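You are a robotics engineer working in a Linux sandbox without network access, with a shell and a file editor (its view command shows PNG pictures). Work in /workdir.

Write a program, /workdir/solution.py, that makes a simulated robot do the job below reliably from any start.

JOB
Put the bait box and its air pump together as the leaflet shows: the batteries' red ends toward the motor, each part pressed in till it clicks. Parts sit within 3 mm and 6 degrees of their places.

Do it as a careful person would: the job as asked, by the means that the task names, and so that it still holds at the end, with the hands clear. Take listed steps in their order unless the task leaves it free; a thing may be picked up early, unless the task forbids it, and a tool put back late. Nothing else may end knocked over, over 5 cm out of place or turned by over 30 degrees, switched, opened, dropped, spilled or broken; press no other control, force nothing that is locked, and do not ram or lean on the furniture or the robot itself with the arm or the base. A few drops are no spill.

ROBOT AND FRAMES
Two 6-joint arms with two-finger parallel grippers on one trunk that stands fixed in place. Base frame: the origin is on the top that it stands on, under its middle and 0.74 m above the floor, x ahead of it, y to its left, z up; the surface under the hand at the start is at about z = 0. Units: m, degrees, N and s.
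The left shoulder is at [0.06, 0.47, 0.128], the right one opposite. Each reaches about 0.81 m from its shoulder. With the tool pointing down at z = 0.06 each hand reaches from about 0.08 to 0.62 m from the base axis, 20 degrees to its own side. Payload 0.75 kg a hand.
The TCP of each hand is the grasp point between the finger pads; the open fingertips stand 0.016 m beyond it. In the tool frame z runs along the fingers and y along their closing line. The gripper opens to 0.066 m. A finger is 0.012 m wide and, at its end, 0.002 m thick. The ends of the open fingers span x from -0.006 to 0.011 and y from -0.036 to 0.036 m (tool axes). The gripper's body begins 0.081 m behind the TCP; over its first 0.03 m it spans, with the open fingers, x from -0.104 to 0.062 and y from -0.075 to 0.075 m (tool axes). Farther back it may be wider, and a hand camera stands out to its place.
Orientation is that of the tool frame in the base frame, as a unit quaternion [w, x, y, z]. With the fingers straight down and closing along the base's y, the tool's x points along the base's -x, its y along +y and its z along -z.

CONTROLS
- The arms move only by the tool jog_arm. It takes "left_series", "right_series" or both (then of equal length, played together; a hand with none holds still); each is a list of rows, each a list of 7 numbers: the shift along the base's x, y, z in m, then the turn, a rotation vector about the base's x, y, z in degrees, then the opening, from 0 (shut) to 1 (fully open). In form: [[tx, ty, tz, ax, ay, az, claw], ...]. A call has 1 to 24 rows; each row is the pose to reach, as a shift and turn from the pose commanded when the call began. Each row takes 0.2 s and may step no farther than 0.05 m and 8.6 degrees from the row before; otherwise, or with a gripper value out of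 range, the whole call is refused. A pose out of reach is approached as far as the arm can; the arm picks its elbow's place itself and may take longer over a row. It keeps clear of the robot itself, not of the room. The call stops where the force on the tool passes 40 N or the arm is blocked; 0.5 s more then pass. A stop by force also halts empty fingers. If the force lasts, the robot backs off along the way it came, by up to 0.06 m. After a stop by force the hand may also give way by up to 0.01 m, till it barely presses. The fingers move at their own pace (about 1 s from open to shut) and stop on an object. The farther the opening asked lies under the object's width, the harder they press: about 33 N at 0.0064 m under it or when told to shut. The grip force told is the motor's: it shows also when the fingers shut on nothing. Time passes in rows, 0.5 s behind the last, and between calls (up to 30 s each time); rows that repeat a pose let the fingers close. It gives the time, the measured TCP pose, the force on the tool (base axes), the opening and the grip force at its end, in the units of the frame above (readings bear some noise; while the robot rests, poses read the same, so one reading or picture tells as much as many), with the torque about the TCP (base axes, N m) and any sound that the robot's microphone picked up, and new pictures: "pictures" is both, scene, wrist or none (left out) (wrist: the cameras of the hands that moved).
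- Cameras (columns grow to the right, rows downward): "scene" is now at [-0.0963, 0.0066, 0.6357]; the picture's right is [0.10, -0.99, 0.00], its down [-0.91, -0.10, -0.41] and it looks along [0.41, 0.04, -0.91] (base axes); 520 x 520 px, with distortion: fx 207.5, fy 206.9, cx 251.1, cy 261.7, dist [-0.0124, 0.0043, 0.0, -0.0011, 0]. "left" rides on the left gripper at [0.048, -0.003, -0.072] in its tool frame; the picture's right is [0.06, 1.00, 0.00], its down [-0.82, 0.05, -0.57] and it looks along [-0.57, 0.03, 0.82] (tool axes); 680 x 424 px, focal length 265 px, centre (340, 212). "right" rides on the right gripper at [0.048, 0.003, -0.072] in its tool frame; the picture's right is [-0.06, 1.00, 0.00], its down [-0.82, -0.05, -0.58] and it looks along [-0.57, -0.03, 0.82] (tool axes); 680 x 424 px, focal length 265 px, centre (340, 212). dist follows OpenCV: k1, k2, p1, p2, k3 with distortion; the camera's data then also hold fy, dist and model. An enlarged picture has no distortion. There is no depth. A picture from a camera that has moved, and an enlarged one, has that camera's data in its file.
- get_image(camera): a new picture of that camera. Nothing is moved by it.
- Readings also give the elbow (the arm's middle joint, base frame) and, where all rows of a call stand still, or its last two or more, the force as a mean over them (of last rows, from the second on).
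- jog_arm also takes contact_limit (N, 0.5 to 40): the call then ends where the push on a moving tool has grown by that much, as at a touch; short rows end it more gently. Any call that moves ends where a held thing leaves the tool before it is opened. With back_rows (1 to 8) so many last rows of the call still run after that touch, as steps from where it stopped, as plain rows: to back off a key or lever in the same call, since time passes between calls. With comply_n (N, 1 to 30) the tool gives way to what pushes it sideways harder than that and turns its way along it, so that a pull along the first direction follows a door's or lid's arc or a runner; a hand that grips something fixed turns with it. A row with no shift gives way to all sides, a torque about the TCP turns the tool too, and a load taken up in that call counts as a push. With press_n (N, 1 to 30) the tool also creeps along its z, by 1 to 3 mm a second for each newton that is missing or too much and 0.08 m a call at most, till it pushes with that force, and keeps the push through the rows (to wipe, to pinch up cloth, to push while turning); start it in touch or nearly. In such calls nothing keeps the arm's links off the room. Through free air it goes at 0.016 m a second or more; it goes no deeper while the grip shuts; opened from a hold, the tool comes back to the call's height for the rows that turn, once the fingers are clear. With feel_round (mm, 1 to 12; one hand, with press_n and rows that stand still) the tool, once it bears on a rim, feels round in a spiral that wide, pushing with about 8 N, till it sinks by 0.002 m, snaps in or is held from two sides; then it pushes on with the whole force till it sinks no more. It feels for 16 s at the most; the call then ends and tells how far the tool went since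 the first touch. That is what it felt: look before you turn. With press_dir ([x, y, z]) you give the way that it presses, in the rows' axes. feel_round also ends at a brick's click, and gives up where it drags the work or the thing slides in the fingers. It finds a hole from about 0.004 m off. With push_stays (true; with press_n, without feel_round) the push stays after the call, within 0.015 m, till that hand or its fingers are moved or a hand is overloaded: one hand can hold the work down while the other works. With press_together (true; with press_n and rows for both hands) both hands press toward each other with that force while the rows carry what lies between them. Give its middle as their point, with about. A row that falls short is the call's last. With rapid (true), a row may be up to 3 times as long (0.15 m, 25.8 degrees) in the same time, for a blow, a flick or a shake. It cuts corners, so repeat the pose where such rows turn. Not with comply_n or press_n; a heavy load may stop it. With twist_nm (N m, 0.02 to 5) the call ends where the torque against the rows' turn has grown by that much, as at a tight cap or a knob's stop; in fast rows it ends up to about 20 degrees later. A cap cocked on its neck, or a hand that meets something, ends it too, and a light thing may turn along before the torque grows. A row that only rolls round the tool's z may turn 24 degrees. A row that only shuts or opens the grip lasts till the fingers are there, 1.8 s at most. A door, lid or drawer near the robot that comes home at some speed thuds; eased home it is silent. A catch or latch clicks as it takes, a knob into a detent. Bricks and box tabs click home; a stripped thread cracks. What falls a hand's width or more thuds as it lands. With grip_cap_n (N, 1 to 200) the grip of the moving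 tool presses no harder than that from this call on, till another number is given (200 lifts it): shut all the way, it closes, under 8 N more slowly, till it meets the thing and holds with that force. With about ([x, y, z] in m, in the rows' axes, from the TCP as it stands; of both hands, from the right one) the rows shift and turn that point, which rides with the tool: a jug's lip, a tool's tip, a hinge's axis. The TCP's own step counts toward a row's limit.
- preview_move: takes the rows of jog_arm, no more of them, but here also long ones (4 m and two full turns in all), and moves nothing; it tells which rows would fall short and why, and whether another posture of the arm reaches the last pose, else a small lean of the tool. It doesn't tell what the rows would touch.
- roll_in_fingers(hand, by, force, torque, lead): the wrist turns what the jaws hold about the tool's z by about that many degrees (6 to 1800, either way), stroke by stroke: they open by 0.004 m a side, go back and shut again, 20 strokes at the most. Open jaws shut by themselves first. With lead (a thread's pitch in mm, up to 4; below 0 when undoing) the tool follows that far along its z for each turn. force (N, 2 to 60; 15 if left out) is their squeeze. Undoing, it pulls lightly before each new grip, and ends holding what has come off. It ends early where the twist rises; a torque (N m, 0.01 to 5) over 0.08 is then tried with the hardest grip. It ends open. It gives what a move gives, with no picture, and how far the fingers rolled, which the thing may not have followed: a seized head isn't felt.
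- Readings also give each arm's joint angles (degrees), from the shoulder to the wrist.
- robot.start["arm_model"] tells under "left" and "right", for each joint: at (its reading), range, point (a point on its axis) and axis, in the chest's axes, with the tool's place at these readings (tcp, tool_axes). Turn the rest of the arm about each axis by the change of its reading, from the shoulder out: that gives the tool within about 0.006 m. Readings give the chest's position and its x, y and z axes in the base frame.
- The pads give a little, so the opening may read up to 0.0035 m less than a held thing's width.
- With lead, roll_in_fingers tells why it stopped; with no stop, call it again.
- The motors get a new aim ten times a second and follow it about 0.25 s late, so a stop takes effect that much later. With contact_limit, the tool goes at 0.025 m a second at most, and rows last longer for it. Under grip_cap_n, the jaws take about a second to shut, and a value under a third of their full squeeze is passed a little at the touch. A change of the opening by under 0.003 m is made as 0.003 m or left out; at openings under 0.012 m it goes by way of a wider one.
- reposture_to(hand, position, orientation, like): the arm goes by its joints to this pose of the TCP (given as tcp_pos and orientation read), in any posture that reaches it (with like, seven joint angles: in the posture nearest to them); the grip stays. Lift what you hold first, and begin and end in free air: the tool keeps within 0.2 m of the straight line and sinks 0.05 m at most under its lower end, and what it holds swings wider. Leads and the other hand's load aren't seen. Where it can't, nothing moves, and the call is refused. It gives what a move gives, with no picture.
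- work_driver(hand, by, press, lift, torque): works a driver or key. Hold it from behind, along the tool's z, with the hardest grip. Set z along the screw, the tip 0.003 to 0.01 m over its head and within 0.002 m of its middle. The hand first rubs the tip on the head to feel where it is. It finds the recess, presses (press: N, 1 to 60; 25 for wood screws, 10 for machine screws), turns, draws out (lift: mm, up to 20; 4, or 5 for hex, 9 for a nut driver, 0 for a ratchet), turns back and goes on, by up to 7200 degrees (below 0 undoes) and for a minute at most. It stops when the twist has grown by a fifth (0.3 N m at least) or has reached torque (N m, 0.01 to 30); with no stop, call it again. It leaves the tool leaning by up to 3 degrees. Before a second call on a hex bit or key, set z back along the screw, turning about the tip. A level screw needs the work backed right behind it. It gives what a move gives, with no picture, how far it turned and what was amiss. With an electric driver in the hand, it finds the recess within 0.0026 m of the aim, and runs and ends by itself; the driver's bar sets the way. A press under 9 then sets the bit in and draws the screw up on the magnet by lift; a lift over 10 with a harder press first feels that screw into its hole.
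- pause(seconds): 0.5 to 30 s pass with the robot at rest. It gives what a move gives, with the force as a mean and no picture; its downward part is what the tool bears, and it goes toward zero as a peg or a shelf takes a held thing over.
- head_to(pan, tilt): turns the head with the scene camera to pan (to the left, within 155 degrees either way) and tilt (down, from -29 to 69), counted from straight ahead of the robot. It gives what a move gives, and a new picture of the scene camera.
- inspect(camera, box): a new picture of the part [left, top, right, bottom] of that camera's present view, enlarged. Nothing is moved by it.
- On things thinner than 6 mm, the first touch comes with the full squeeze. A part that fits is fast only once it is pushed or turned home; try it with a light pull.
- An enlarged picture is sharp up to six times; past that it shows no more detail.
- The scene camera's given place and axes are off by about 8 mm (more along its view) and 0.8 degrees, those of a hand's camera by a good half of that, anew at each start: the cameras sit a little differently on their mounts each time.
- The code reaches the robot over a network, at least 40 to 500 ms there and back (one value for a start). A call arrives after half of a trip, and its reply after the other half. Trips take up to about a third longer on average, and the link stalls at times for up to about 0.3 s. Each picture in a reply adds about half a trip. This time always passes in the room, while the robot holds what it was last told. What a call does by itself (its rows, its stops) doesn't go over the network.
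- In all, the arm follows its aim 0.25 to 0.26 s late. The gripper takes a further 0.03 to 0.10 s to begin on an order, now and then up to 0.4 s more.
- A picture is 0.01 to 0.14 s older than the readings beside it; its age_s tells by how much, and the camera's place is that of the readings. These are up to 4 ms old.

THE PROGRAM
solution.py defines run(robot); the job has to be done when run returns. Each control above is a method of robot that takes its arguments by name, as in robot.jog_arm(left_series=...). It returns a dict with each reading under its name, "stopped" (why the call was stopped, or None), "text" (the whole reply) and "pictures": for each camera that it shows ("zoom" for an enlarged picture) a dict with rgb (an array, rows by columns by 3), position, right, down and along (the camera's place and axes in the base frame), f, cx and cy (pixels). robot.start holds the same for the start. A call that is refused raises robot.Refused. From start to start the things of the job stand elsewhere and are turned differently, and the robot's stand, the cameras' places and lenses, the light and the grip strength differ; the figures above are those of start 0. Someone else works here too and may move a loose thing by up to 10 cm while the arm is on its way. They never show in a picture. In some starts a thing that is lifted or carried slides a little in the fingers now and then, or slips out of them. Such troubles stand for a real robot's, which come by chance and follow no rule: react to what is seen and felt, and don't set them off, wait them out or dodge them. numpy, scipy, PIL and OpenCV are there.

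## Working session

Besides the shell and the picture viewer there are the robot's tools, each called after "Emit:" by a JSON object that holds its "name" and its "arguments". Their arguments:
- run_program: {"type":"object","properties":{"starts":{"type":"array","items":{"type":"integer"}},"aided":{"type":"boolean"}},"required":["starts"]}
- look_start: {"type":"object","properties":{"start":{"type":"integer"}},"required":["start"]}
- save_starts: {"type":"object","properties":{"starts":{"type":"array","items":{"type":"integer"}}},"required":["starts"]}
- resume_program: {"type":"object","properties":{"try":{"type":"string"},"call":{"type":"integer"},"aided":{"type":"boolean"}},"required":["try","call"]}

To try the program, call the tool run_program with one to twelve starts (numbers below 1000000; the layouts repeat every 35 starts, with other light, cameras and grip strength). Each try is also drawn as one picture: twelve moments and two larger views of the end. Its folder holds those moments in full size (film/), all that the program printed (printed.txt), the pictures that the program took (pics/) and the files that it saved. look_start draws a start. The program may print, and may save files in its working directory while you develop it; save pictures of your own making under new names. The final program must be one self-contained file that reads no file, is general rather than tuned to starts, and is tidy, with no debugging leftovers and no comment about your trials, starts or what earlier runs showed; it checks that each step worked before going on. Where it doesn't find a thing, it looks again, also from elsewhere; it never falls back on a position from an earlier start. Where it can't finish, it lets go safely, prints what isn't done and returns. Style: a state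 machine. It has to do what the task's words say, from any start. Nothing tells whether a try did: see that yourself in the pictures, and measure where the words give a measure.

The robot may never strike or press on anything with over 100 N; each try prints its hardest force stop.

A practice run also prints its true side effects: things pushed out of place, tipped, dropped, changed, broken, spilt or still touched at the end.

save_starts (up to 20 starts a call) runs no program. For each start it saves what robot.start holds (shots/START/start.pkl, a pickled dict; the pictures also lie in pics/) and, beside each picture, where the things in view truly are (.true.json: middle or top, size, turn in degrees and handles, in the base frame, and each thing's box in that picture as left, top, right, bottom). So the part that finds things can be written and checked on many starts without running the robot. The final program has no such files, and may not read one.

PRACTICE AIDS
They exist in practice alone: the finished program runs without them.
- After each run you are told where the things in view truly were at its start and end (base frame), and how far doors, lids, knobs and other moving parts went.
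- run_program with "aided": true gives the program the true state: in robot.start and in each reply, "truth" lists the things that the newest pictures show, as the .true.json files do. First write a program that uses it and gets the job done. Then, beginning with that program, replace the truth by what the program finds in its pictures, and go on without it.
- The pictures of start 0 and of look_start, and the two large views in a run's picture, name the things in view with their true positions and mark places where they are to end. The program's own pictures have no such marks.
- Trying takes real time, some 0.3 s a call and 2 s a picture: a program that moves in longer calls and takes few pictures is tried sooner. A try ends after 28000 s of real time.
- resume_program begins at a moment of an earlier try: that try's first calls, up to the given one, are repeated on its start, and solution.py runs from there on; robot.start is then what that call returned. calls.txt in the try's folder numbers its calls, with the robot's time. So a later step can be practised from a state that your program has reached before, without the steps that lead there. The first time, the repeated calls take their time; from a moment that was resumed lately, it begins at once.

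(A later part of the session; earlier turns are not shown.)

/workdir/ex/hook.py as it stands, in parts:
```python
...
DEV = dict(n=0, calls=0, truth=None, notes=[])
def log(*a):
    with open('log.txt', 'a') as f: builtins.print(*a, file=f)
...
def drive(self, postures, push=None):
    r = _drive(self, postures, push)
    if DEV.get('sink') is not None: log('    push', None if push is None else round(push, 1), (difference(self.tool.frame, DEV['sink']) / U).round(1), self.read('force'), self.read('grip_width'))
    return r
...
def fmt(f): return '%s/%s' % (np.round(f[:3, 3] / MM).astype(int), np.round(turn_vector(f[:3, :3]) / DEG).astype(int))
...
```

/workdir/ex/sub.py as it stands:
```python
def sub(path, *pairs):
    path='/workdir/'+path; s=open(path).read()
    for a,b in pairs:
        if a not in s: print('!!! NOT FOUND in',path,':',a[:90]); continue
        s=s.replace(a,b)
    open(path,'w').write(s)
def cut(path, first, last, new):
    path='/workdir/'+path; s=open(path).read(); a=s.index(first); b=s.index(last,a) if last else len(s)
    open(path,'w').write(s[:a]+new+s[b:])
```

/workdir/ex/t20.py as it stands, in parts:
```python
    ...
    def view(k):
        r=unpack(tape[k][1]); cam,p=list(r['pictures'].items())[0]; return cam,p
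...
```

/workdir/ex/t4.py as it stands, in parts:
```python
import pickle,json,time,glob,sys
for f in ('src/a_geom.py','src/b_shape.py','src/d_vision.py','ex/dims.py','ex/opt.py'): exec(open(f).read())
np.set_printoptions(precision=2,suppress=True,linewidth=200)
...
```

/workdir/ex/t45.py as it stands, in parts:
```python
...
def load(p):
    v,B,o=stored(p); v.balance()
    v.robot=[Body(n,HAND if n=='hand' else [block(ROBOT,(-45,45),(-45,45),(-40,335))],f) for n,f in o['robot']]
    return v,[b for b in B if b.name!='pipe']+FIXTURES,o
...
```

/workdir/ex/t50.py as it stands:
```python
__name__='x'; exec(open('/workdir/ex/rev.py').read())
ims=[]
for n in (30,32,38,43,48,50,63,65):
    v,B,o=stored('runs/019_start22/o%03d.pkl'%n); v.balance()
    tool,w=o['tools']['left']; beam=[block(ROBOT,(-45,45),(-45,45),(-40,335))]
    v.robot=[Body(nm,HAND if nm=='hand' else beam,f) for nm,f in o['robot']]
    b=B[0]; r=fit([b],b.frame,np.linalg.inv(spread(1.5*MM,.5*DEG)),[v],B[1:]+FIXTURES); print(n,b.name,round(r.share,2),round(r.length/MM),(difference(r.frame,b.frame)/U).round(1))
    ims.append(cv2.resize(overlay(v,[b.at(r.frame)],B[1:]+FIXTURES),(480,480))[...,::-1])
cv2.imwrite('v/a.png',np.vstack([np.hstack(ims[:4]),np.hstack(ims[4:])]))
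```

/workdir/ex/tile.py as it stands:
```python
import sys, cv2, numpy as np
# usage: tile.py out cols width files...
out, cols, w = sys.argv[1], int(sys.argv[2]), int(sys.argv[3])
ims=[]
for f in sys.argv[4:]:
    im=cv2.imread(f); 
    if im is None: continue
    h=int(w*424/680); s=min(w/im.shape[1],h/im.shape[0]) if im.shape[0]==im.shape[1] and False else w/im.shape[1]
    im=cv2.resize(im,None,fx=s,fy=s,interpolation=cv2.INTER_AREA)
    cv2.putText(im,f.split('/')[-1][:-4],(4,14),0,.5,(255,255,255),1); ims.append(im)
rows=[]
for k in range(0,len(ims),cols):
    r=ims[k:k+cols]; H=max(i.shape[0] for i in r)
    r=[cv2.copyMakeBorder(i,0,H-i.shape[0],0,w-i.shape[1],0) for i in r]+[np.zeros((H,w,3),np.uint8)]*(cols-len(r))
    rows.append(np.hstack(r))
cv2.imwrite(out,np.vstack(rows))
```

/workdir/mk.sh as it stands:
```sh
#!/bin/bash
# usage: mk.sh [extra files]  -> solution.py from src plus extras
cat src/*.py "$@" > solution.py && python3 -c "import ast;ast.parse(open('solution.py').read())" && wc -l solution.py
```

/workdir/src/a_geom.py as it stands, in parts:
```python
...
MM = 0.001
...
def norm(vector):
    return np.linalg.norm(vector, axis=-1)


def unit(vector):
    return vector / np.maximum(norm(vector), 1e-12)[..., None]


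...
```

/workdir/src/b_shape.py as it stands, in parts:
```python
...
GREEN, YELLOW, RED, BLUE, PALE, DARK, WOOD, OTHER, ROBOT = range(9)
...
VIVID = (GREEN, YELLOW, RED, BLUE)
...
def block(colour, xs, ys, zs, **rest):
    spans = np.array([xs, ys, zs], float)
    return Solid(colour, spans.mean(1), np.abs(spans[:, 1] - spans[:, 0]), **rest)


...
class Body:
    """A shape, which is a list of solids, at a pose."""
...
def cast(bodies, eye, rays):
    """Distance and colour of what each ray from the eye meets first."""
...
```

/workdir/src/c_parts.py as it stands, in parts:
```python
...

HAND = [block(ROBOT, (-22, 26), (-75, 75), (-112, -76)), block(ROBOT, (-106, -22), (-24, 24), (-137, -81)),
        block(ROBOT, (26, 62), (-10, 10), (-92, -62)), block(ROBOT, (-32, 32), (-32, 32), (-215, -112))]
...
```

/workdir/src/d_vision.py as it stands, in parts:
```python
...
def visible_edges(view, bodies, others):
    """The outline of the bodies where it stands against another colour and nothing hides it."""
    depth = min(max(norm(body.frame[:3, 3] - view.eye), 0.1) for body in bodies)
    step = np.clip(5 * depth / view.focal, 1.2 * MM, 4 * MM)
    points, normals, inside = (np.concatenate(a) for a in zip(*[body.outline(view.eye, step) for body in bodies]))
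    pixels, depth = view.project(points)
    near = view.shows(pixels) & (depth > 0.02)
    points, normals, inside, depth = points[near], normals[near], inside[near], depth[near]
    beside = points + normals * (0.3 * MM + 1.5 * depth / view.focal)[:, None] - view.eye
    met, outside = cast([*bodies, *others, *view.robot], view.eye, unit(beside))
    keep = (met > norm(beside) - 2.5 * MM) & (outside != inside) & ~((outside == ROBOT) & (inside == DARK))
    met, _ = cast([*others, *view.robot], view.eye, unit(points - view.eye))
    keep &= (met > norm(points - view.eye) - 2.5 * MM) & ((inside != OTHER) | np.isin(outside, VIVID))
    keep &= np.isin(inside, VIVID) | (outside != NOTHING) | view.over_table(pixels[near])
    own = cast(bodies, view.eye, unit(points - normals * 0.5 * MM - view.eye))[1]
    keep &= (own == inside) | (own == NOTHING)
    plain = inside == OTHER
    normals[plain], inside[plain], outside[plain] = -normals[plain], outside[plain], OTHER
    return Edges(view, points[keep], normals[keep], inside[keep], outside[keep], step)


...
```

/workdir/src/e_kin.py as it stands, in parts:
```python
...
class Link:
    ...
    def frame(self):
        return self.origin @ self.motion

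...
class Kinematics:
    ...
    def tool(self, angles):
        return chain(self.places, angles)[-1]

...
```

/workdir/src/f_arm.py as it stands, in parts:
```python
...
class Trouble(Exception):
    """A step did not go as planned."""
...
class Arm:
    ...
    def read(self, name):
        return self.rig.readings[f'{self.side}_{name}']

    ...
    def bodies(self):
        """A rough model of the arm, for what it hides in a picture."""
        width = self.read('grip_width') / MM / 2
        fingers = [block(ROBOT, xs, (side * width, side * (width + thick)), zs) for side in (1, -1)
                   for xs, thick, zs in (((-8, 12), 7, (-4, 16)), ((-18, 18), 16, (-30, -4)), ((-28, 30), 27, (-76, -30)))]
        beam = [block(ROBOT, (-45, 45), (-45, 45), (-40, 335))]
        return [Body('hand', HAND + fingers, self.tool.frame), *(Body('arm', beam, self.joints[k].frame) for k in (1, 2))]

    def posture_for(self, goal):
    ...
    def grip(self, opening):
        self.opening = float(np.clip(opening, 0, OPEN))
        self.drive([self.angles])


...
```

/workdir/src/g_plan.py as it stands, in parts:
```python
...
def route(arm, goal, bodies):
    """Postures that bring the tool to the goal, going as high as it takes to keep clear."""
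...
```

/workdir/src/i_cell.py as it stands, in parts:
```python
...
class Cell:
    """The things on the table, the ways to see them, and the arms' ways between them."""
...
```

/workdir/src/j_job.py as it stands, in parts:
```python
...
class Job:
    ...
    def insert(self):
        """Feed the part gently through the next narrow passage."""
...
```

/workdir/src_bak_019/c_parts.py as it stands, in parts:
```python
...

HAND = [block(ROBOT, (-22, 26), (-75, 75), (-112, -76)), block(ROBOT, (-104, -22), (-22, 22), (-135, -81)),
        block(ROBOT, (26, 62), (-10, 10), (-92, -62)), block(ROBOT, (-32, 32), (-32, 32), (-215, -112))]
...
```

View /workdir/v/a.png

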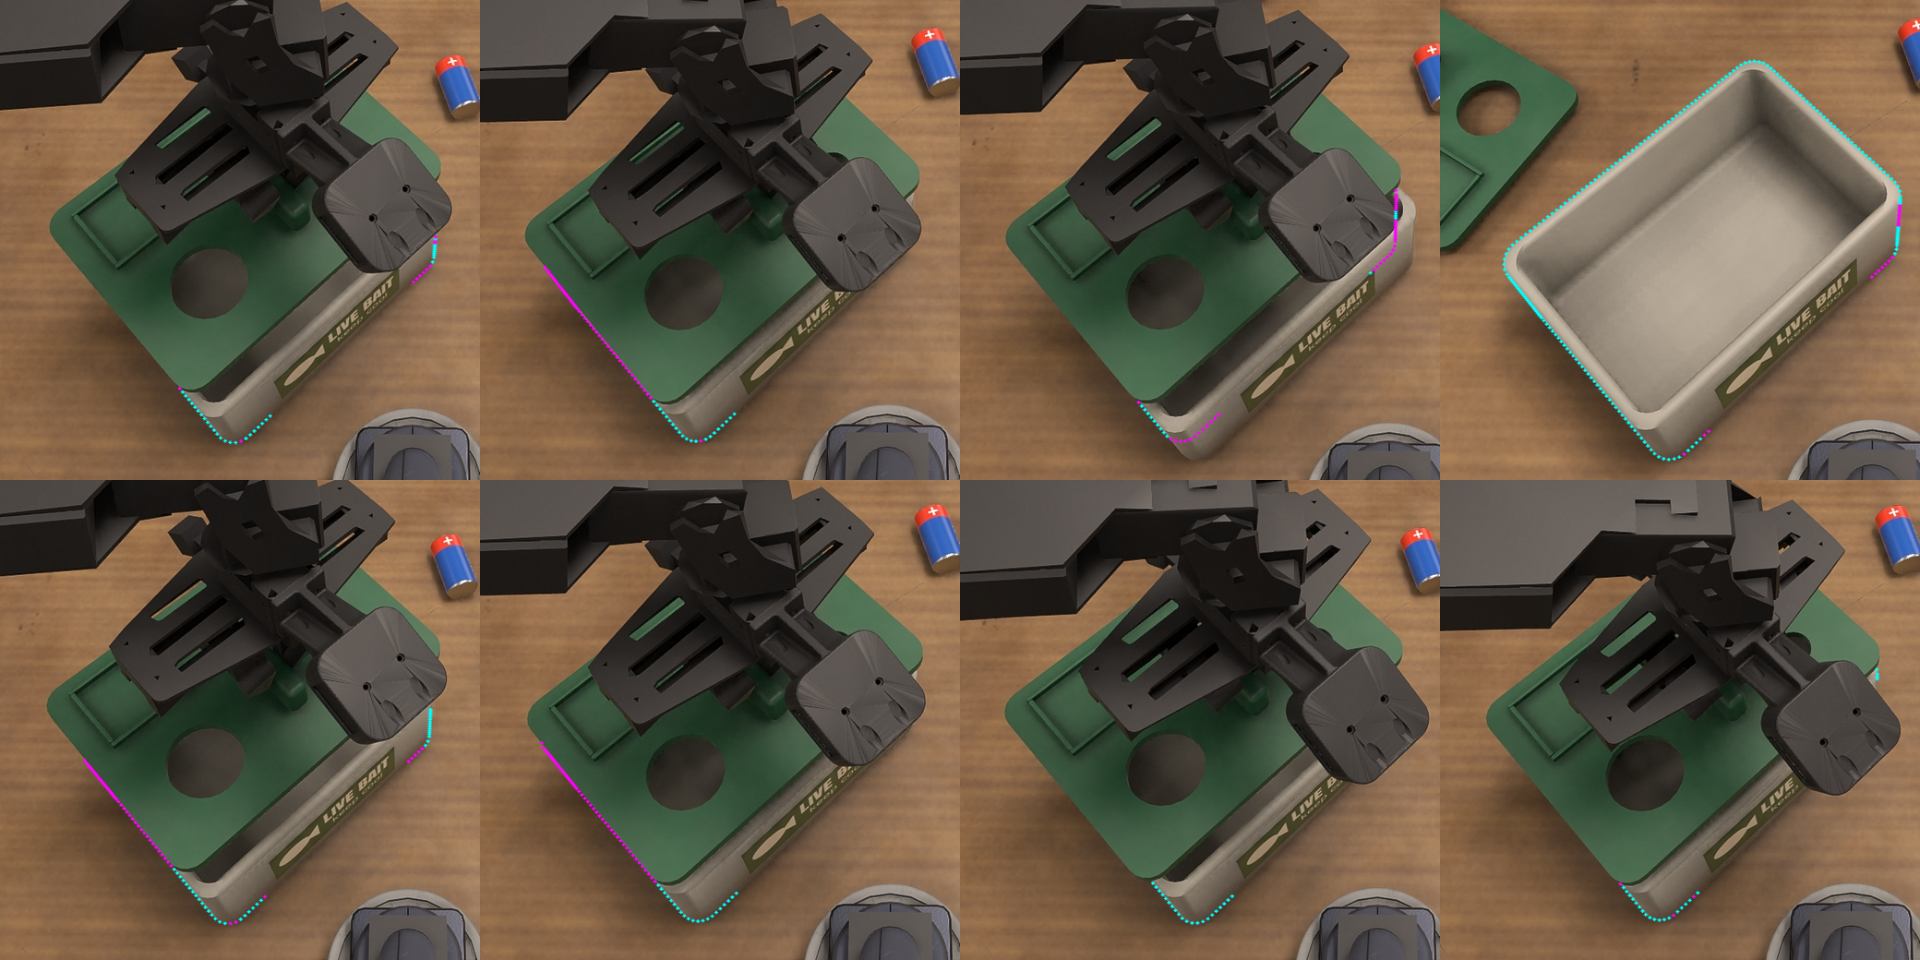

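```bash
cd /workdir && cat > /tmp/e1.py <<'EOF'
import sys; sys.path.insert(0,'ex')
from sub import sub, cut
sub('src/d_vision.py',("""    points, normals, inside, depth = points[near], normals[near], inside[near], depth[near]
    beside = points + normals * (0.3 * MM + 1.5 * depth / view.focal)[:, None] - view.eye
""","""    points, normals, inside = points[near], normals[near], inside[near]
    one_pixel = normals * depth[near, None] / view.focal
    beside, within = points + 0.3 * MM * normals + 1.5 * one_pixel - view.eye, points - 3 * one_pixel - view.eye
"""),
("""    met, _ = cast([*others, *view.robot], view.eye, unit(points - view.eye))
    keep &= (met > norm(points - view.eye) - 2.5 * MM) & ((inside != OTHER) | np.isin(outside, VIVID))
""","""    met, _ = cast([*others, *view.robot], view.eye, unit(within))
    keep &= (met > norm(within) - 2.5 * MM) & ((inside != OTHER) | np.isin(outside, VIVID))
"""))
EOF
python3 /tmp/e1.py; ./mk.sh; python3 ex/t50.py; grep -c "NO-" runs/019*/log.txt; cat runs/019*/log.txt | grep -o "NO-[a-z]*" | sort | uniq -c; grep -n "refit" runs/019_start{21,7,23,22,19}/log.txt | head -30
```

```text
2001 solution.py
30 box 0.78 109 [ 0.   0.5 -0.1 -0.2  0.   0. ]
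32 box 0.95 66 [-0.1  0.2  0.   0.   0.  -0. ]
38 box 0.29 50 [-0.   0.5 -0.8 -0.4 -0.1  0.2]
43 box 0.9 608 [-0.1  0.   0.3  0.  -0.  -0. ]
48 box 0.81 123 [ 0.2  0.2  0.  -0.2  0.1 -0.2]
50 box 1.0 66 [ 0.1  0.3  0.1  0.   0.  -0.1]
63 box 1.0 73 [ 0.1  0.5  0.1  0.   0.  -0.1]
65 box 0.9 63 [-0.1  0.   0.2  0.2  0.  -0.2]
runs/019_start16/log.txt:3
runs/019_start17/log.txt:6
runs/019_start18/log.txt:7
runs/019_start19/log.txt:1
runs/019_start20/log.txt:10
runs/019_start21/log.txt:24
runs/019_start22/log.txt:39
runs/019_start23/log.txt:7
runs/019_start24/log.txt:11
runs/019_start3/log.txt:15
runs/019_start7/log.txt:6
     33 NO-batt
     69 NO-box
      1 NO-cove
      3 NO-fing
      6 NO-lid
      9 NO-pipe
      5 NO-plug
     11 NO-pump
runs/019_start21/log.txt:371:  refit pipe False [0. 0. 0. 0. 0. 0.]
runs/019_start21/log.txt:391:  refit pipe None [0. 0. 0. 0. 0. 0.]
runs/019_start21/log.txt:410:  refit pipe None [0. 0. 0. 0. 0. 0.]
runs/019_start21/log.txt:493:| lid(l5) | pump(r25) set_down | pump(l21) | battery(r0) set_down | battery(l1) | battery(r5) set_down | battery(l5) | cover(l2) | pipe(r7) refit- refit- refit- | plug(l35) finish calls 543
runs/019_start7/log.txt:219:  refit battery True [ 7.2 12.5  0.3  2.9 -2.2  0.1]
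runs/019_start7/log.txt:341:  refit pipe None [0. 0. 0. 0. 0. 0.]
runs/019_start7/log.txt:446:| lid(l2) | pump(r19) set_down | pump(r2) | battery(l9) | battery(l18) set_down refit+ | battery(l5) | cover(l5) | pipe(r3) refit- | plug(r48) finish calls 481
runs/019_start23/log.txt:323:  refit pipe False [0. 0. 0. 0. 0. 0.]
runs/019_start23/log.txt:439:| lid(l9) | pump(l21) | battery(r1) | battery(r1) catch19 | cover(l2) | pipe(r3) refit- | plug(l35) finish calls 473
runs/019_start22/log.txt:41:  refit box None [0. 0. 0. 0. 0. 0.]
runs/019_start22/log.txt:201:  refit pump False [0. 0. 0. 0. 0. 0.]
runs/019_start22/log.txt:204:  refit pump False [0. 0. 0. 0. 0. 0.]
runs/019_start22/log.txt:459:  refit pipe False [0. 0. 0. 0. 0. 0.]
runs/019_start22/log.txt:564:| box(l0) refit- set_down | lid(l0) !the box is not where it was! recover !the box is not where it was! recover set_down | lid(l0) !the box is not where it was! recover search | pump(r25) set_down | pump(l21) refit- refit- !the pump has moved! recover search | pump(r24) set_down | pump(l21) | battery(l3) catch18 | battery(l5) | cover(l1) | pipe(r6) refit- | plug(l50) finish calls 607
runs/019_start19/log.txt:45:  refit box False [0. 0. 0. 0. 0. 0.]
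runs/019_start19/log.txt:438:| box(l0) refit- set_down | lid(l2) | pump(r19) | battery(r1) | battery(r3) | cover(l2) | pipe(r3) catch71 | plug(l50) finish calls 492
```

```bash
cd /workdir && grep -n "NO-" runs/019_start{21,23,20,18,17,7,16}/log.txt | sed 's/runs.019_//; s/log.txt:[0-9]*://' | cut -c1-200
```

```text
start21/  look 14 left: fing 1.00/180 d0.1,0.1 x0; box 0.98/528 d1.9,0.3 x0; lid 0.97/348 d1.0,0.2 x1; pump 0.94/464 d3.1,0.4 x2; plug 0.96/200 d1.3,0.2 x2; batt 0.69/148 d1.0,0.1 x2; NO-batt 0.43/76 
start21/  look 16 right: NO-fing 0.67/120 d6.1,0.6 x4; AGAIN; box 0.98/440 d3.2,0.3 x0; pump 0.84/548 d2.0,0.4 x1; cove 1.00/384 d1.9,0.3 x1; plug 0.91/124 d1.1,0.2 x1; batt 0.86/172 d1.0,0.2 x1; pipe
start21/  look 17 right: NO-fing 0.64/115 d6.4,0.5 x4; box 0.87/556 d6.2,0.3 x4; lid 0.85/716 d1.0,0.3 x1; pump 0.77/580 d1.4,0.3 x2; cove 1.00/384 d1.2,0.1 x2
start21/  look 19 left: NO-box 0.44/32 d1.3,0.1 x0; lid 0.96/617 d1.3,0.3 x1; cove 1.00/264 d0.5,0.1 x0; plug 0.80/48 d0.7,0.1 x1
start21/  look 38 scene: NO-box 0.58/257 d1.8,0.1 x0; lid 1.00/711 d0.1,0.0 x0; pump 0.90/791 d1.6,0.2 x0; plug 1.00/236 d1.3,0.0 x0
start21/  look 40 scene: NO-box 0.58/256 d2.0,0.1 x0; lid 1.00/820 d0.1,0.0 x0; pump 0.92/800 d2.1,0.1 x0; plug 0.89/123 d0.5,0.0 x0
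start21/  look 43 scene: NO-box 0.58/255 d2.3,0.4 x9; lid 1.00/811 d2.5,0.4 x8; pump 0.88/805 d1.0,0.5 x1; plug 0.98/203 d1.4,0.0 x0
start21/  look 55 scene: box 0.61/271 d2.3,0.1 x1; lid 1.00/615 d0.1,0.0 x0; pump 0.91/172 d1.0,0.1 x0; NO-batt 0.50/26 d0.2,0.1 x0
start21/  look 58 scene: NO-box 0.59/268 d2.7,0.0 x0; lid 1.00/669 d0.3,0.1 x0; pump 0.87/387 d0.1,0.0 x0; batt 0.97/180 d0.8,1.1 x0
start21/  look 62 right: NO-box 0.50/24 d0.6,0.0 x0; batt 0.96/131 d0.1,0.1 x0
start21/  look 65 left: NO-box 0.50/40 d0.4,0.0 x0; batt 0.96/197 d0.2,0.4 x0
start21/  look 66 left: NO-box 0.50/24 d2.9,0.2 x6; batt 0.99/135 d0.9,0.8 x0
start21/  look 68 scene: NO-box 0.58/252 d2.0,0.0 x0; lid 1.00/701 d0.3,0.1 x0; pump 0.88/468 d0.1,0.1 x0; plug 1.00/82 d1.4,0.0 x0; batt 0.96/137 d0.4,0.3 x0
start21/  look 70 scene: NO-box 0.59/259 d2.5,0.0 x0; lid 1.00/650 d0.2,0.0 x0; pump 0.86/327 d0.5,0.1 x0; batt 0.94/75 d0.4,0.1 x0
start21/  look 73 scene: NO-box 0.56/259 d2.8,0.1 x0; lid 1.00/665 d0.6,0.1 x0; pump 0.85/373 d0.7,0.0 x0; batt 0.98/144 d0.5,0.5 x0; batt 0.96/132 d0.6,0.1 x0
start21/  look 80 scene: NO-box 0.59/261 d2.1,0.0 x0; lid 1.00/617 d0.4,0.0 x0; pump 0.91/275 d1.0,0.1 x0; cove 0.91/55 d0.8,0.1 x0; batt 0.95/56 d0.2,0.0 x0
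start21/  look 83 scene: NO-box 0.59/259 d1.7,0.0 x0; lid 1.00/600 d0.6,0.1 x0; pump 0.93/171 d1.2,0.1 x0
start21/  look 88 scene: NO-box 0.41/32 d0.8,0.0 x0; lid 1.00/108 d0.2,0.0 x0; pipe 0.94/219 d2.1,0.3 x0
start21/  look 90 scene: NO-box 0.34/32 d0.9,0.0 x0; lid 1.00/119 d0.5,0.0 x0; pipe 0.94/222 d1.4,0.1 x0
start21/  look 95 scene: NO-box 0.57/252 d1.8,0.0 x0; lid 0.96/780 d0.6,0.0 x0; pump 0.98/325 d1.9,0.0 x0; cove 0.98/365 d1.1,0.9 x3; plug 1.00/236 d1.1,0.0 x0; pipe 0.89/128 d4.0,1.1 x1
start21/  look 97 scene: NO-box 0.58/258 d1.9,0.0 x0; lid 0.96/773 d0.5,0.0 x0; pump 0.99/326 d1.8,0.0 x0; cove 0.99/375 d0.7,0.3 x1; plug 1.00/236 d1.1,0.0 x0; pipe 0.91/159 d1.3,0.2 x0
start21/  look 102 scene: NO-box 0.59/261 d1.8,0.0 x0; lid 0.97/722 d0.2,0.0 x0; pump 0.99/309 d2.5,0.0 x0; cove 0.99/379 d1.1,0.1 x0; plug 0.98/227 d1.4,0.0 x0; pipe 0.98/188 d1.2,0.3 x0
start21/  look 112 scene: NO-box 0.57/250 d2.1,0.1 x1; lid 1.00/621 d0.4,0.0 x0; pump 1.00/118 d1.2,0.0 x0; cove 0.93/181 d2.0,0.1 x0; plug 0.98/118 d1.0,1.9 x3
start21/  look 114 scene: NO-box 0.58/250 d2.1,0.1 x1; lid 0.99/523 d0.3,0.0 x0; pump 1.00/64 d1.1,0.0 x0; cove 1.00/101 d1.0,0.1 x2; plug 1.00/102 d0.6,0.4 x0; pipe 1.00/116 d1.3,0.2 x0
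start23/  look 13 left: fing 0.97/171 d6.2,0.3 x3; AGAIN; lid 0.97/648 d0.3,0.3 x0; cove 0.97/312 d1.3,0.3 x0; plug 0.97/228 d0.7,0.1 x0; NO-batt 0.49/84 d0.7,0.1 x0; box 1.00/248 d2.3,0.5 x4
start23/  look 14 left: fing 1.00/179 d0.2,0.1 x0; box 0.96/772 d4.4,0.2 x1; lid 1.00/556 d1.1,0.2 x1; pump 0.79/504 d2.1,0.4 x2; cove 1.00/116 d0.5,0.0 x0; plug 1.00/176 d1.5,0.0 x0; NO-batt 0.59/52 
start23/  look 35 left: box 0.78/124 d0.6,0.2 x1; lid 0.98/554 d0.2,0.3 x1; pump 0.87/364 d0.1,0.1 x0; batt 0.81/156 d0.5,0.0 x0; NO-batt 0.60/112 d0.7,0.6 x4
start23/  look 37 left: box 0.80/128 d1.5,1.1 x1; lid 0.98/553 d1.3,1.0 x7; pump 0.92/395 d0.2,0.3 x0; batt 0.89/168 d0.4,0.1 x0; NO-batt 0.57/80 d0.6,0.3 x2
start23/  look 38 left: box 0.65/136 d1.6,0.2 x0; lid 0.98/676 d0.5,0.1 x0; pump 0.87/634 d0.2,0.5 x0; plug 0.98/172 d0.8,0.1 x0; batt 0.77/144 d0.6,0.1 x0; NO-batt 0.54/84 d0.7,0.3 x2
start23/  look 93 left: NO-box 0.33/24 d0.6,0.1 x0; plug 0.98/164 d0.4,0.0 x0
start23/  look 94 left: NO-box 0.38/32 d0.6,0.1 x0; plug 1.00/107 d0.9,1.2 x0
start20/  look 62 right: NO-box 0.53/84 d2.6,0.1 x6; lid 0.73/76 d0.3,0.1 x0; batt 0.89/180 d0.3,0.0 x0
start20/  look 63 right: NO-box 0.56/80 d0.4,0.0 x0; lid 0.72/136 d0.6,0.2 x1; NO-pump 0.00/0 d0.0,0.0 x0; batt 0.92/143 d0.9,1.1 x0
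start20/  look 65 right: NO-batt 0.46/95 d12.7,2.1 x24
start20/  look 69 right: NO-box 0.53/32 d1.4,0.1 x1; batt 0.95/131 d1.1,0.6 x0
start20/  look 73 scene: box 0.91/244 d1.7,0.0 x0; lid 0.99/409 d0.9,0.0 x0; NO-pump 0.45/50 d1.3,0.0 x0; cove 0.98/132 d0.6,0.0 x0
start20/  look 76 scene: box 0.88/239 d2.6,0.1 x0; lid 0.98/395 d0.8,0.0 x0; NO-pump 0.27/40 d1.0,0.1 x0; cove 0.96/66 d0.7,0.0 x0
start20/  look 101 right: box 0.77/40 d1.2,0.2 x1; NO-lid 0.00/0 d0.0,0.0 x0; pipe 0.96/188 d1.3,0.2 x1
start20/  look 102 right: NO-lid 0.00/0 d0.0,0.0 x0; NO-pump 0.00/0 d0.0,0.0 x0; pipe 1.00/120 d1.6,0.4 x0
start20/  look 114 left: box 0.97/120 d0.1,0.1 x0; plug 1.00/189 d0.5,0.1 x1; NO-pipe 0.00/0 d0.0,0.0 x0
start20/  look 115 left: box 1.00/144 d1.0,0.1 x1; plug 0.98/117 d0.9,0.4 x0; NO-pipe 0.00/0 d0.0,0.0 x0
start18/  look 26 left: NO-lid 0.00/0 d0.5,0.0 x0; cove 1.00/384 d1.3,0.2 x0; plug 0.97/140 d0.6,0.1 x0
start18/  look 28 scene: NO-lid 0.00/3 d0.9,0.0 x0; cove 1.00/102 d0.1,0.0 x0; plug 0.94/219 d2.1,0.1 x0
start18/  look 38 left: lid 1.00/281 d0.6,0.2 x0; cove 0.95/76 d0.6,0.1 x0; NO-plug 0.00/0 d0.0,0.0 x0
start18/  look 68 right: lid 1.00/128 d1.1,0.1 x0; pump 0.75/217 d0.6,0.1 x0; batt 0.86/48 d0.7,0.1 x0; batt 0.81/131 d0.5,0.4 x0; NO-pipe 0.53/32 d0.0,0.0 x0
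start18/  look 80 right: NO-batt 0.37/78 d10.5,2.2 x18
start18/  look 86 scene: box 0.95/439 d0.1,0.0 x0; lid 0.94/631 d0.5,0.1 x0; pump 0.88/636 d0.4,0.1 x1; batt 0.67/42 d0.6,0.2 x0; NO-batt 0.60/112 d0.7,0.3 x0
start18/  look 136 left: box 0.61/124 d2.0,1.3 x3; AGAIN; lid 1.00/265 d1.7,1.4 x2; cove 1.00/47 d0.8,0.5 x1; plug 0.98/117 d0.3,0.1 x0; NO-pipe 0.00/0 d0.0,0.0 x0; pump 1.00/38 d0.9,0.3 x5
start17/  look 43 right: NO-box 0.58/112 d2.8,0.4 x5; lid 0.84/248 d0.7,0.2 x0; pump 0.89/541 d0.4,0.1 x0; cove 1.00/236 d0.7,0.1 x0; batt 0.77/144 d0.2,0.1 x0
start17/  look 44 right: NO-box 0.46/108 d2.1,0.3 x1; pump 0.88/687 d1.5,0.5 x1
start17/  look 45 right: NO-box 0.49/72 d1.1,0.1 x1; pump 0.86/615 d1.0,0.3 x3
start17/  look 46 right: NO-box 0.56/80 d1.7,0.2 x2; pump 0.92/483 d0.3,0.8 x0
start17/  look 48 right: box 0.80/228 d2.8,0.4 x4; lid 0.79/244 d2.3,0.9 x12; pump 0.88/598 d2.3,1.1 x2; cove 0.98/332 d3.0,0.3 x23; plug 0.60/72 d0.9,0.0 x0; NO-batt 0.47/80 d1.3,0.1 x5
start17/  look 49 scene: NO-box 0.32/23 d0.6,0.0 x0; lid 1.00/56 d1.9,0.0 x0; batt 0.87/183 d1.5,0.1 x1
start7/  look 16 right: fing 1.00/177 d11.6,0.5 x11; AGAIN; pump 0.85/524 d0.6,0.4 x0; cove 1.00/296 d6.1,0.7 x2; plug 1.00/244 d1.7,0.3 x1; batt 0.74/136 d0.3,0.1 x0; NO-batt 0.00/0 d0.0,0.0 x0; pipe
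start7/  look 29 right: box 0.92/240 d3.7,0.7 x4; lid 0.84/284 d3.6,0.4 x12; pump 0.89/722 d2.0,0.3 x7; NO-batt 0.56/96 d1.5,0.2 x2; NO-batt 0.39/64 d0.8,0.2 x1
start7/  look 30 right: box 0.90/216 d1.8,0.2 x1; lid 0.84/84 d0.9,0.6 x6; pump 0.87/584 d1.0,0.1 x2; NO-batt 0.53/76 d1.0,0.2 x2; NO-batt 0.36/56 d0.7,0.1 x1
start7/  look 60 left: NO-batt 0.31/64 d7.7,1.8 x8
start7/  look 78 scene: box 0.98/329 d1.5,0.0 x0; lid 1.00/706 d0.2,0.0 x0; pump 0.80/450 d0.9,0.1 x0; cove 1.00/264 d1.3,0.1 x5; plug 0.92/73 d0.9,0.0 x0; batt 0.80/86 d0.8,0.0 x0; NO-batt 0.57/59 d0
start7/  look 81 scene: box 0.98/329 d1.4,0.1 x0; lid 1.00/697 d0.2,0.0 x0; pump 0.82/426 d1.0,0.1 x0; cove 0.96/261 d0.7,0.2 x0; plug 1.00/121 d1.7,0.0 x0; batt 0.78/60 d1.1,0.0 x0; NO-batt 0.43/31 d
start16/  look 39 right: pump 0.94/588 d1.1,0.5 x0; batt 0.91/80 d0.6,0.2 x0; NO-pipe 0.18/8 d0.5,0.1 x0
start16/  look 82 left: box 0.78/188 d7.2,0.7 x9; cove 1.00/264 d5.1,0.4 x16; NO-plug 0.70/64 d6.1,1.2 x33
start16/  look 96 scene: box 0.96/333 d1.6,0.0 x0; lid 0.97/690 d0.7,0.0 x0; pump 0.80/417 d3.8,0.2 x3; cove 0.87/256 d2.2,0.2 x0; NO-batt 0.55/34 d1.2,0.0 x0; NO-batt 0.59/37 d0.3,0.0 x0
```

```bash
cd /workdir && python3 ex/tile.py v/a.png 3 640 runs/019_start21/o016.jpg runs/019_start21/o038.jpg runs/019_start23/o035.jpg runs/019_start20/o073.jpg runs/019_start7/o029.jpg runs/019_start7/o060.jpg runs/019_start17/o044.jpg runs/019_start20/o065.jpg runs/019_start18/o086.jpg
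```

```text
(no output)
```

View /workdir/v/a.png

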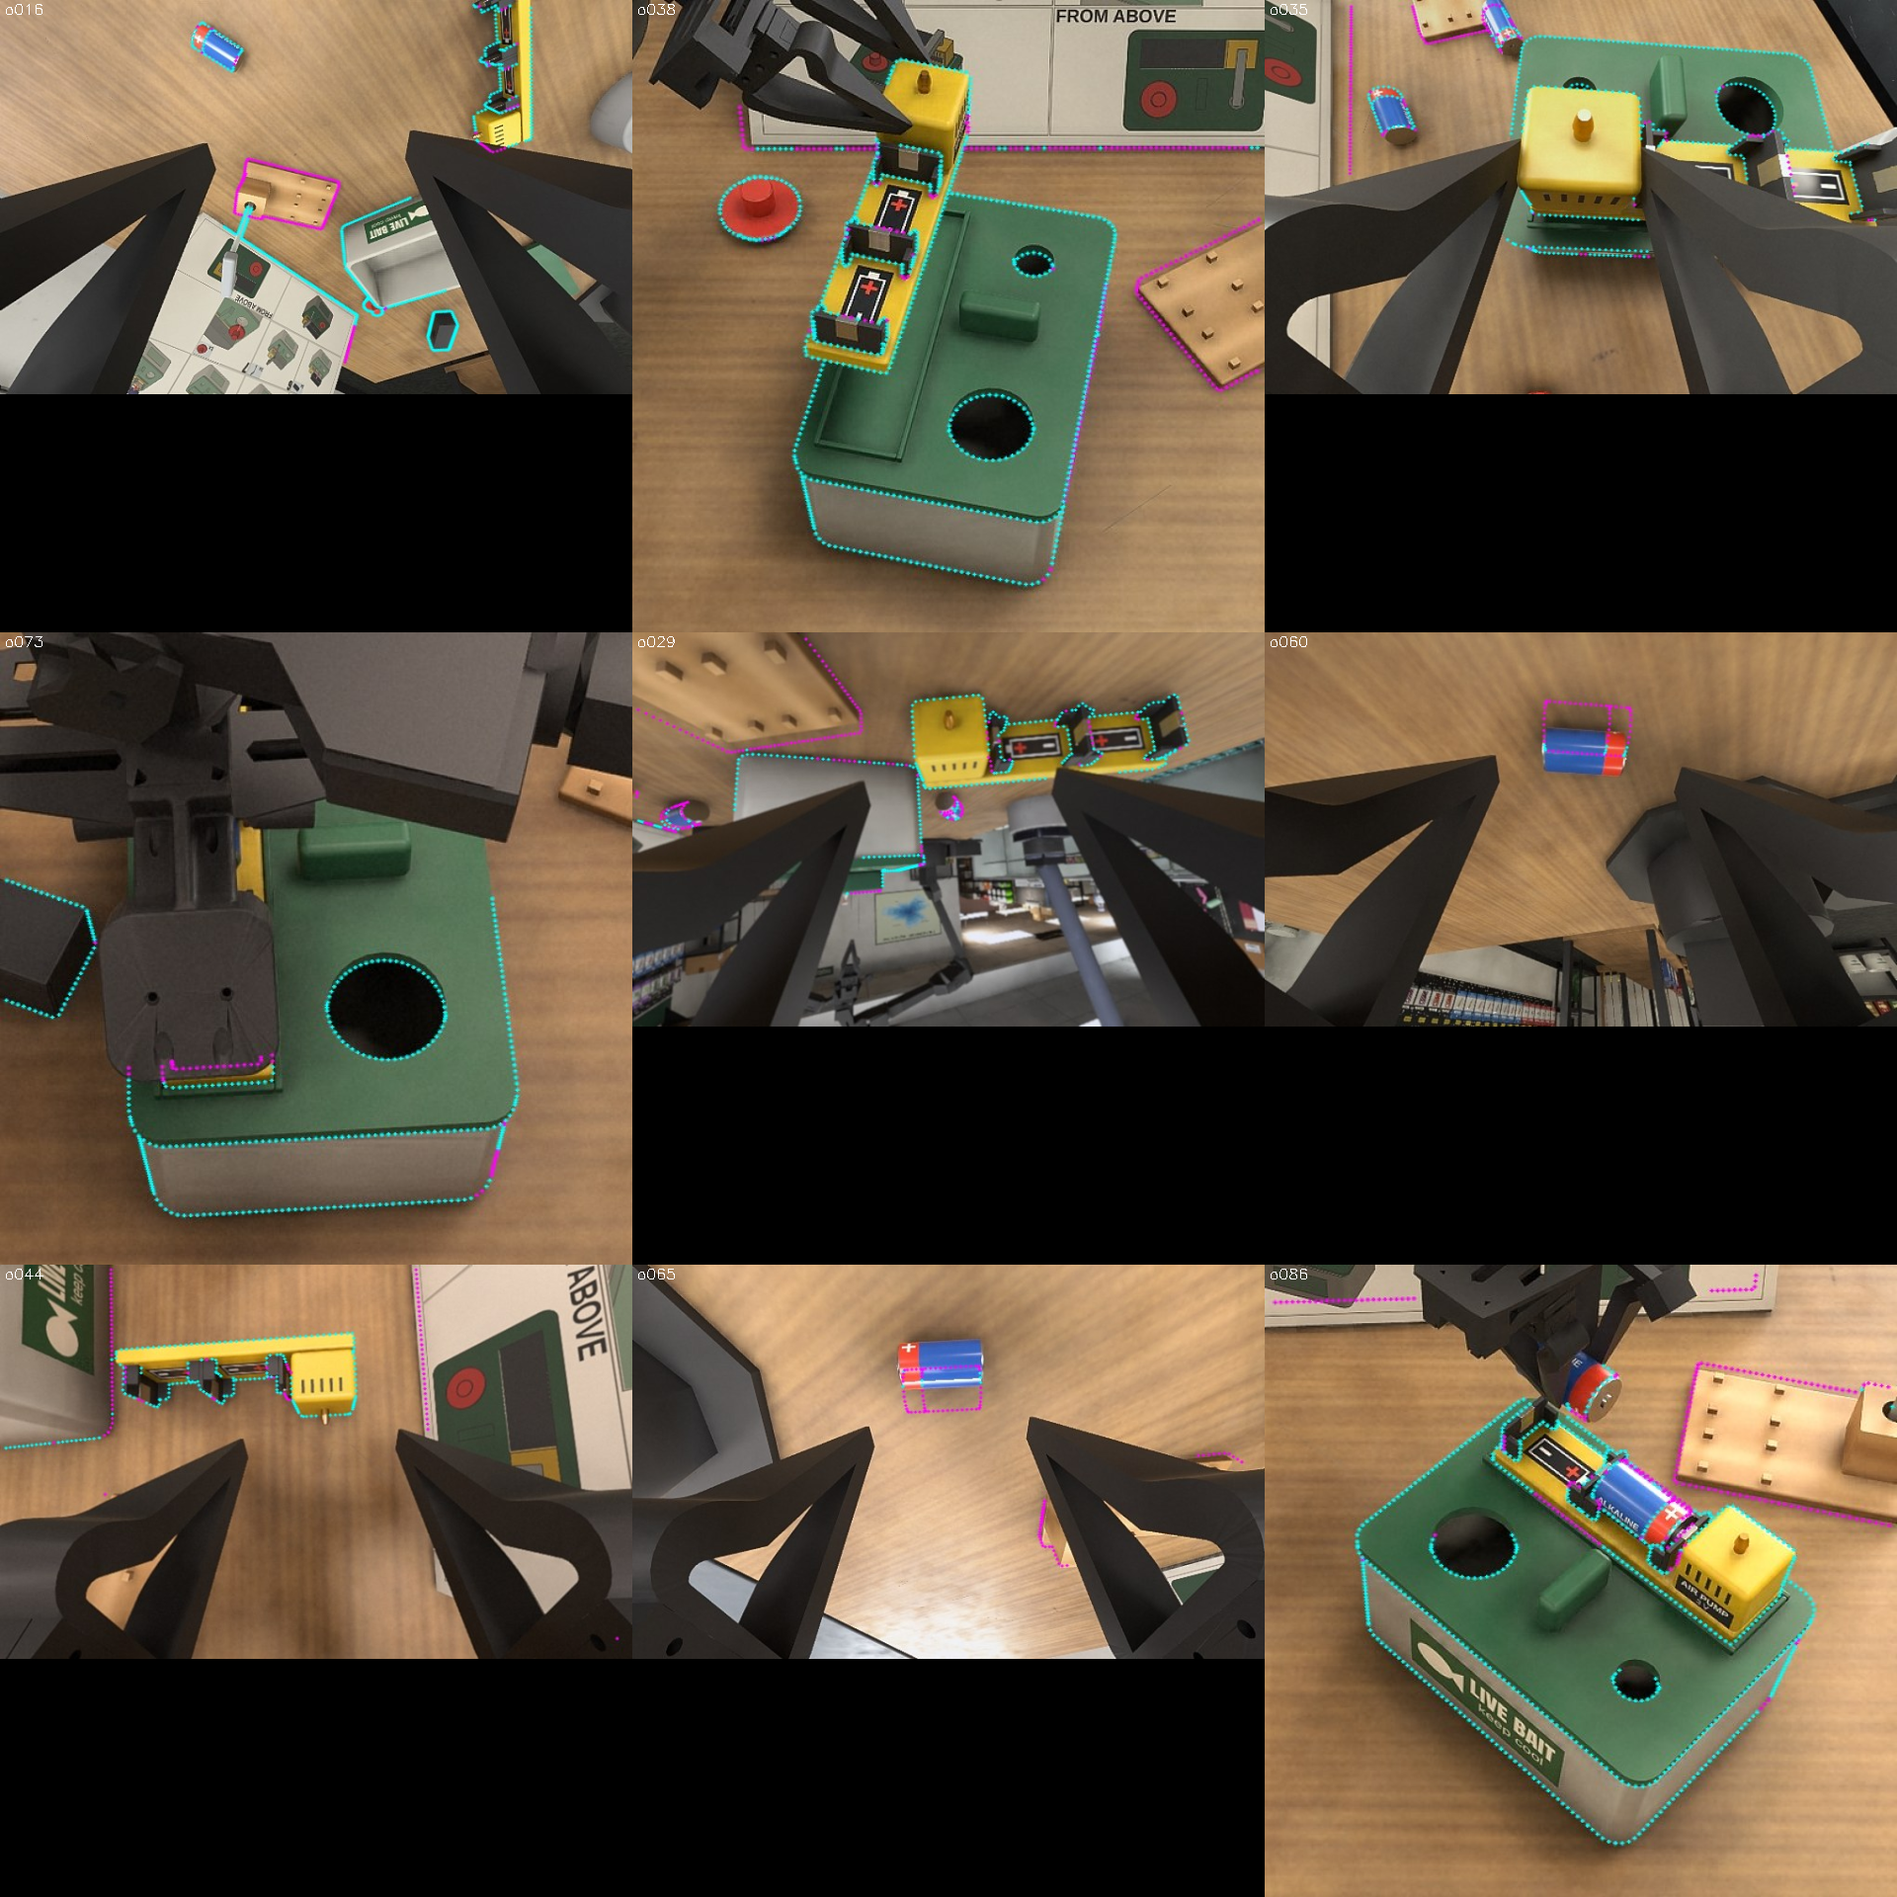

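```bash
cd /workdir && cat > /tmp/e1.py <<'EOF'
import sys; sys.path.insert(0,'ex')
from sub import sub, cut
sub('src/c_parts.py',("block(ROBOT, (-106, -22), (-24, 24), (-137, -81))","block(ROBOT, (-104, -22), (-22, 22), (-135, -81))"))
sub('src/f_arm.py',("""        beam = [block(ROBOT, (-45, 45), (-45, 45), (-40, 335))]
        return [Body('hand', HAND + fingers, self.tool.frame), *(Body('arm', beam, self.joints[k].frame) for k in (1, 2))]
""","""        hand = Body('hand', [*HAND, *fingers, block(ROBOT, (-112, -55), (-26, 26), (-138, -81))], self.tool.frame)
        beam = [block(ROBOT, (-45, 45), (-45, 45), (-40, 335))]
        return [hand, *(Body('arm', beam, self.joints[k].frame) for k in (1, 2))]
"""))
EOF
python3 /tmp/e1.py; cat > ex/drop.py <<'EOF'

# ===== practice only: let chosen parts fall once while they are carried
_travel = Cell.travel
def travel(self, arm, goal, then=None):
    if 'drops' not in DEV:
        rs = DEV['rs'] = np.random.default_rng(int(abs(self.box.frame[0, 3]) * 1e7))
        DEV['drops'] = ['pipe', str(rs.choice(['pump', 'cover', 'plug', 'battery']))]
    if arm.load and arm.load.name in DEV['drops']:
        DEV['drops'].remove(arm.load.name)
        postures = route(arm, goal, self.bodies(arm.load))
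        n = int(DEV['rs'].integers(0, min(6, len(postures))))
        if n: arm.drive(postures[:n])
        log('  FORCED DROP at', fmt(arm.load.frame))
        arm.grip(arm.read('grip_width') + 0.02); arm.grip(0)
        raise Trouble('dropped on purpose')
    return _travel(self, arm, goal, then)
Cell.travel = travel
EOF
./mk.sh ex/hook.py ex/drop.py
```

```text
2147 solution.py
```

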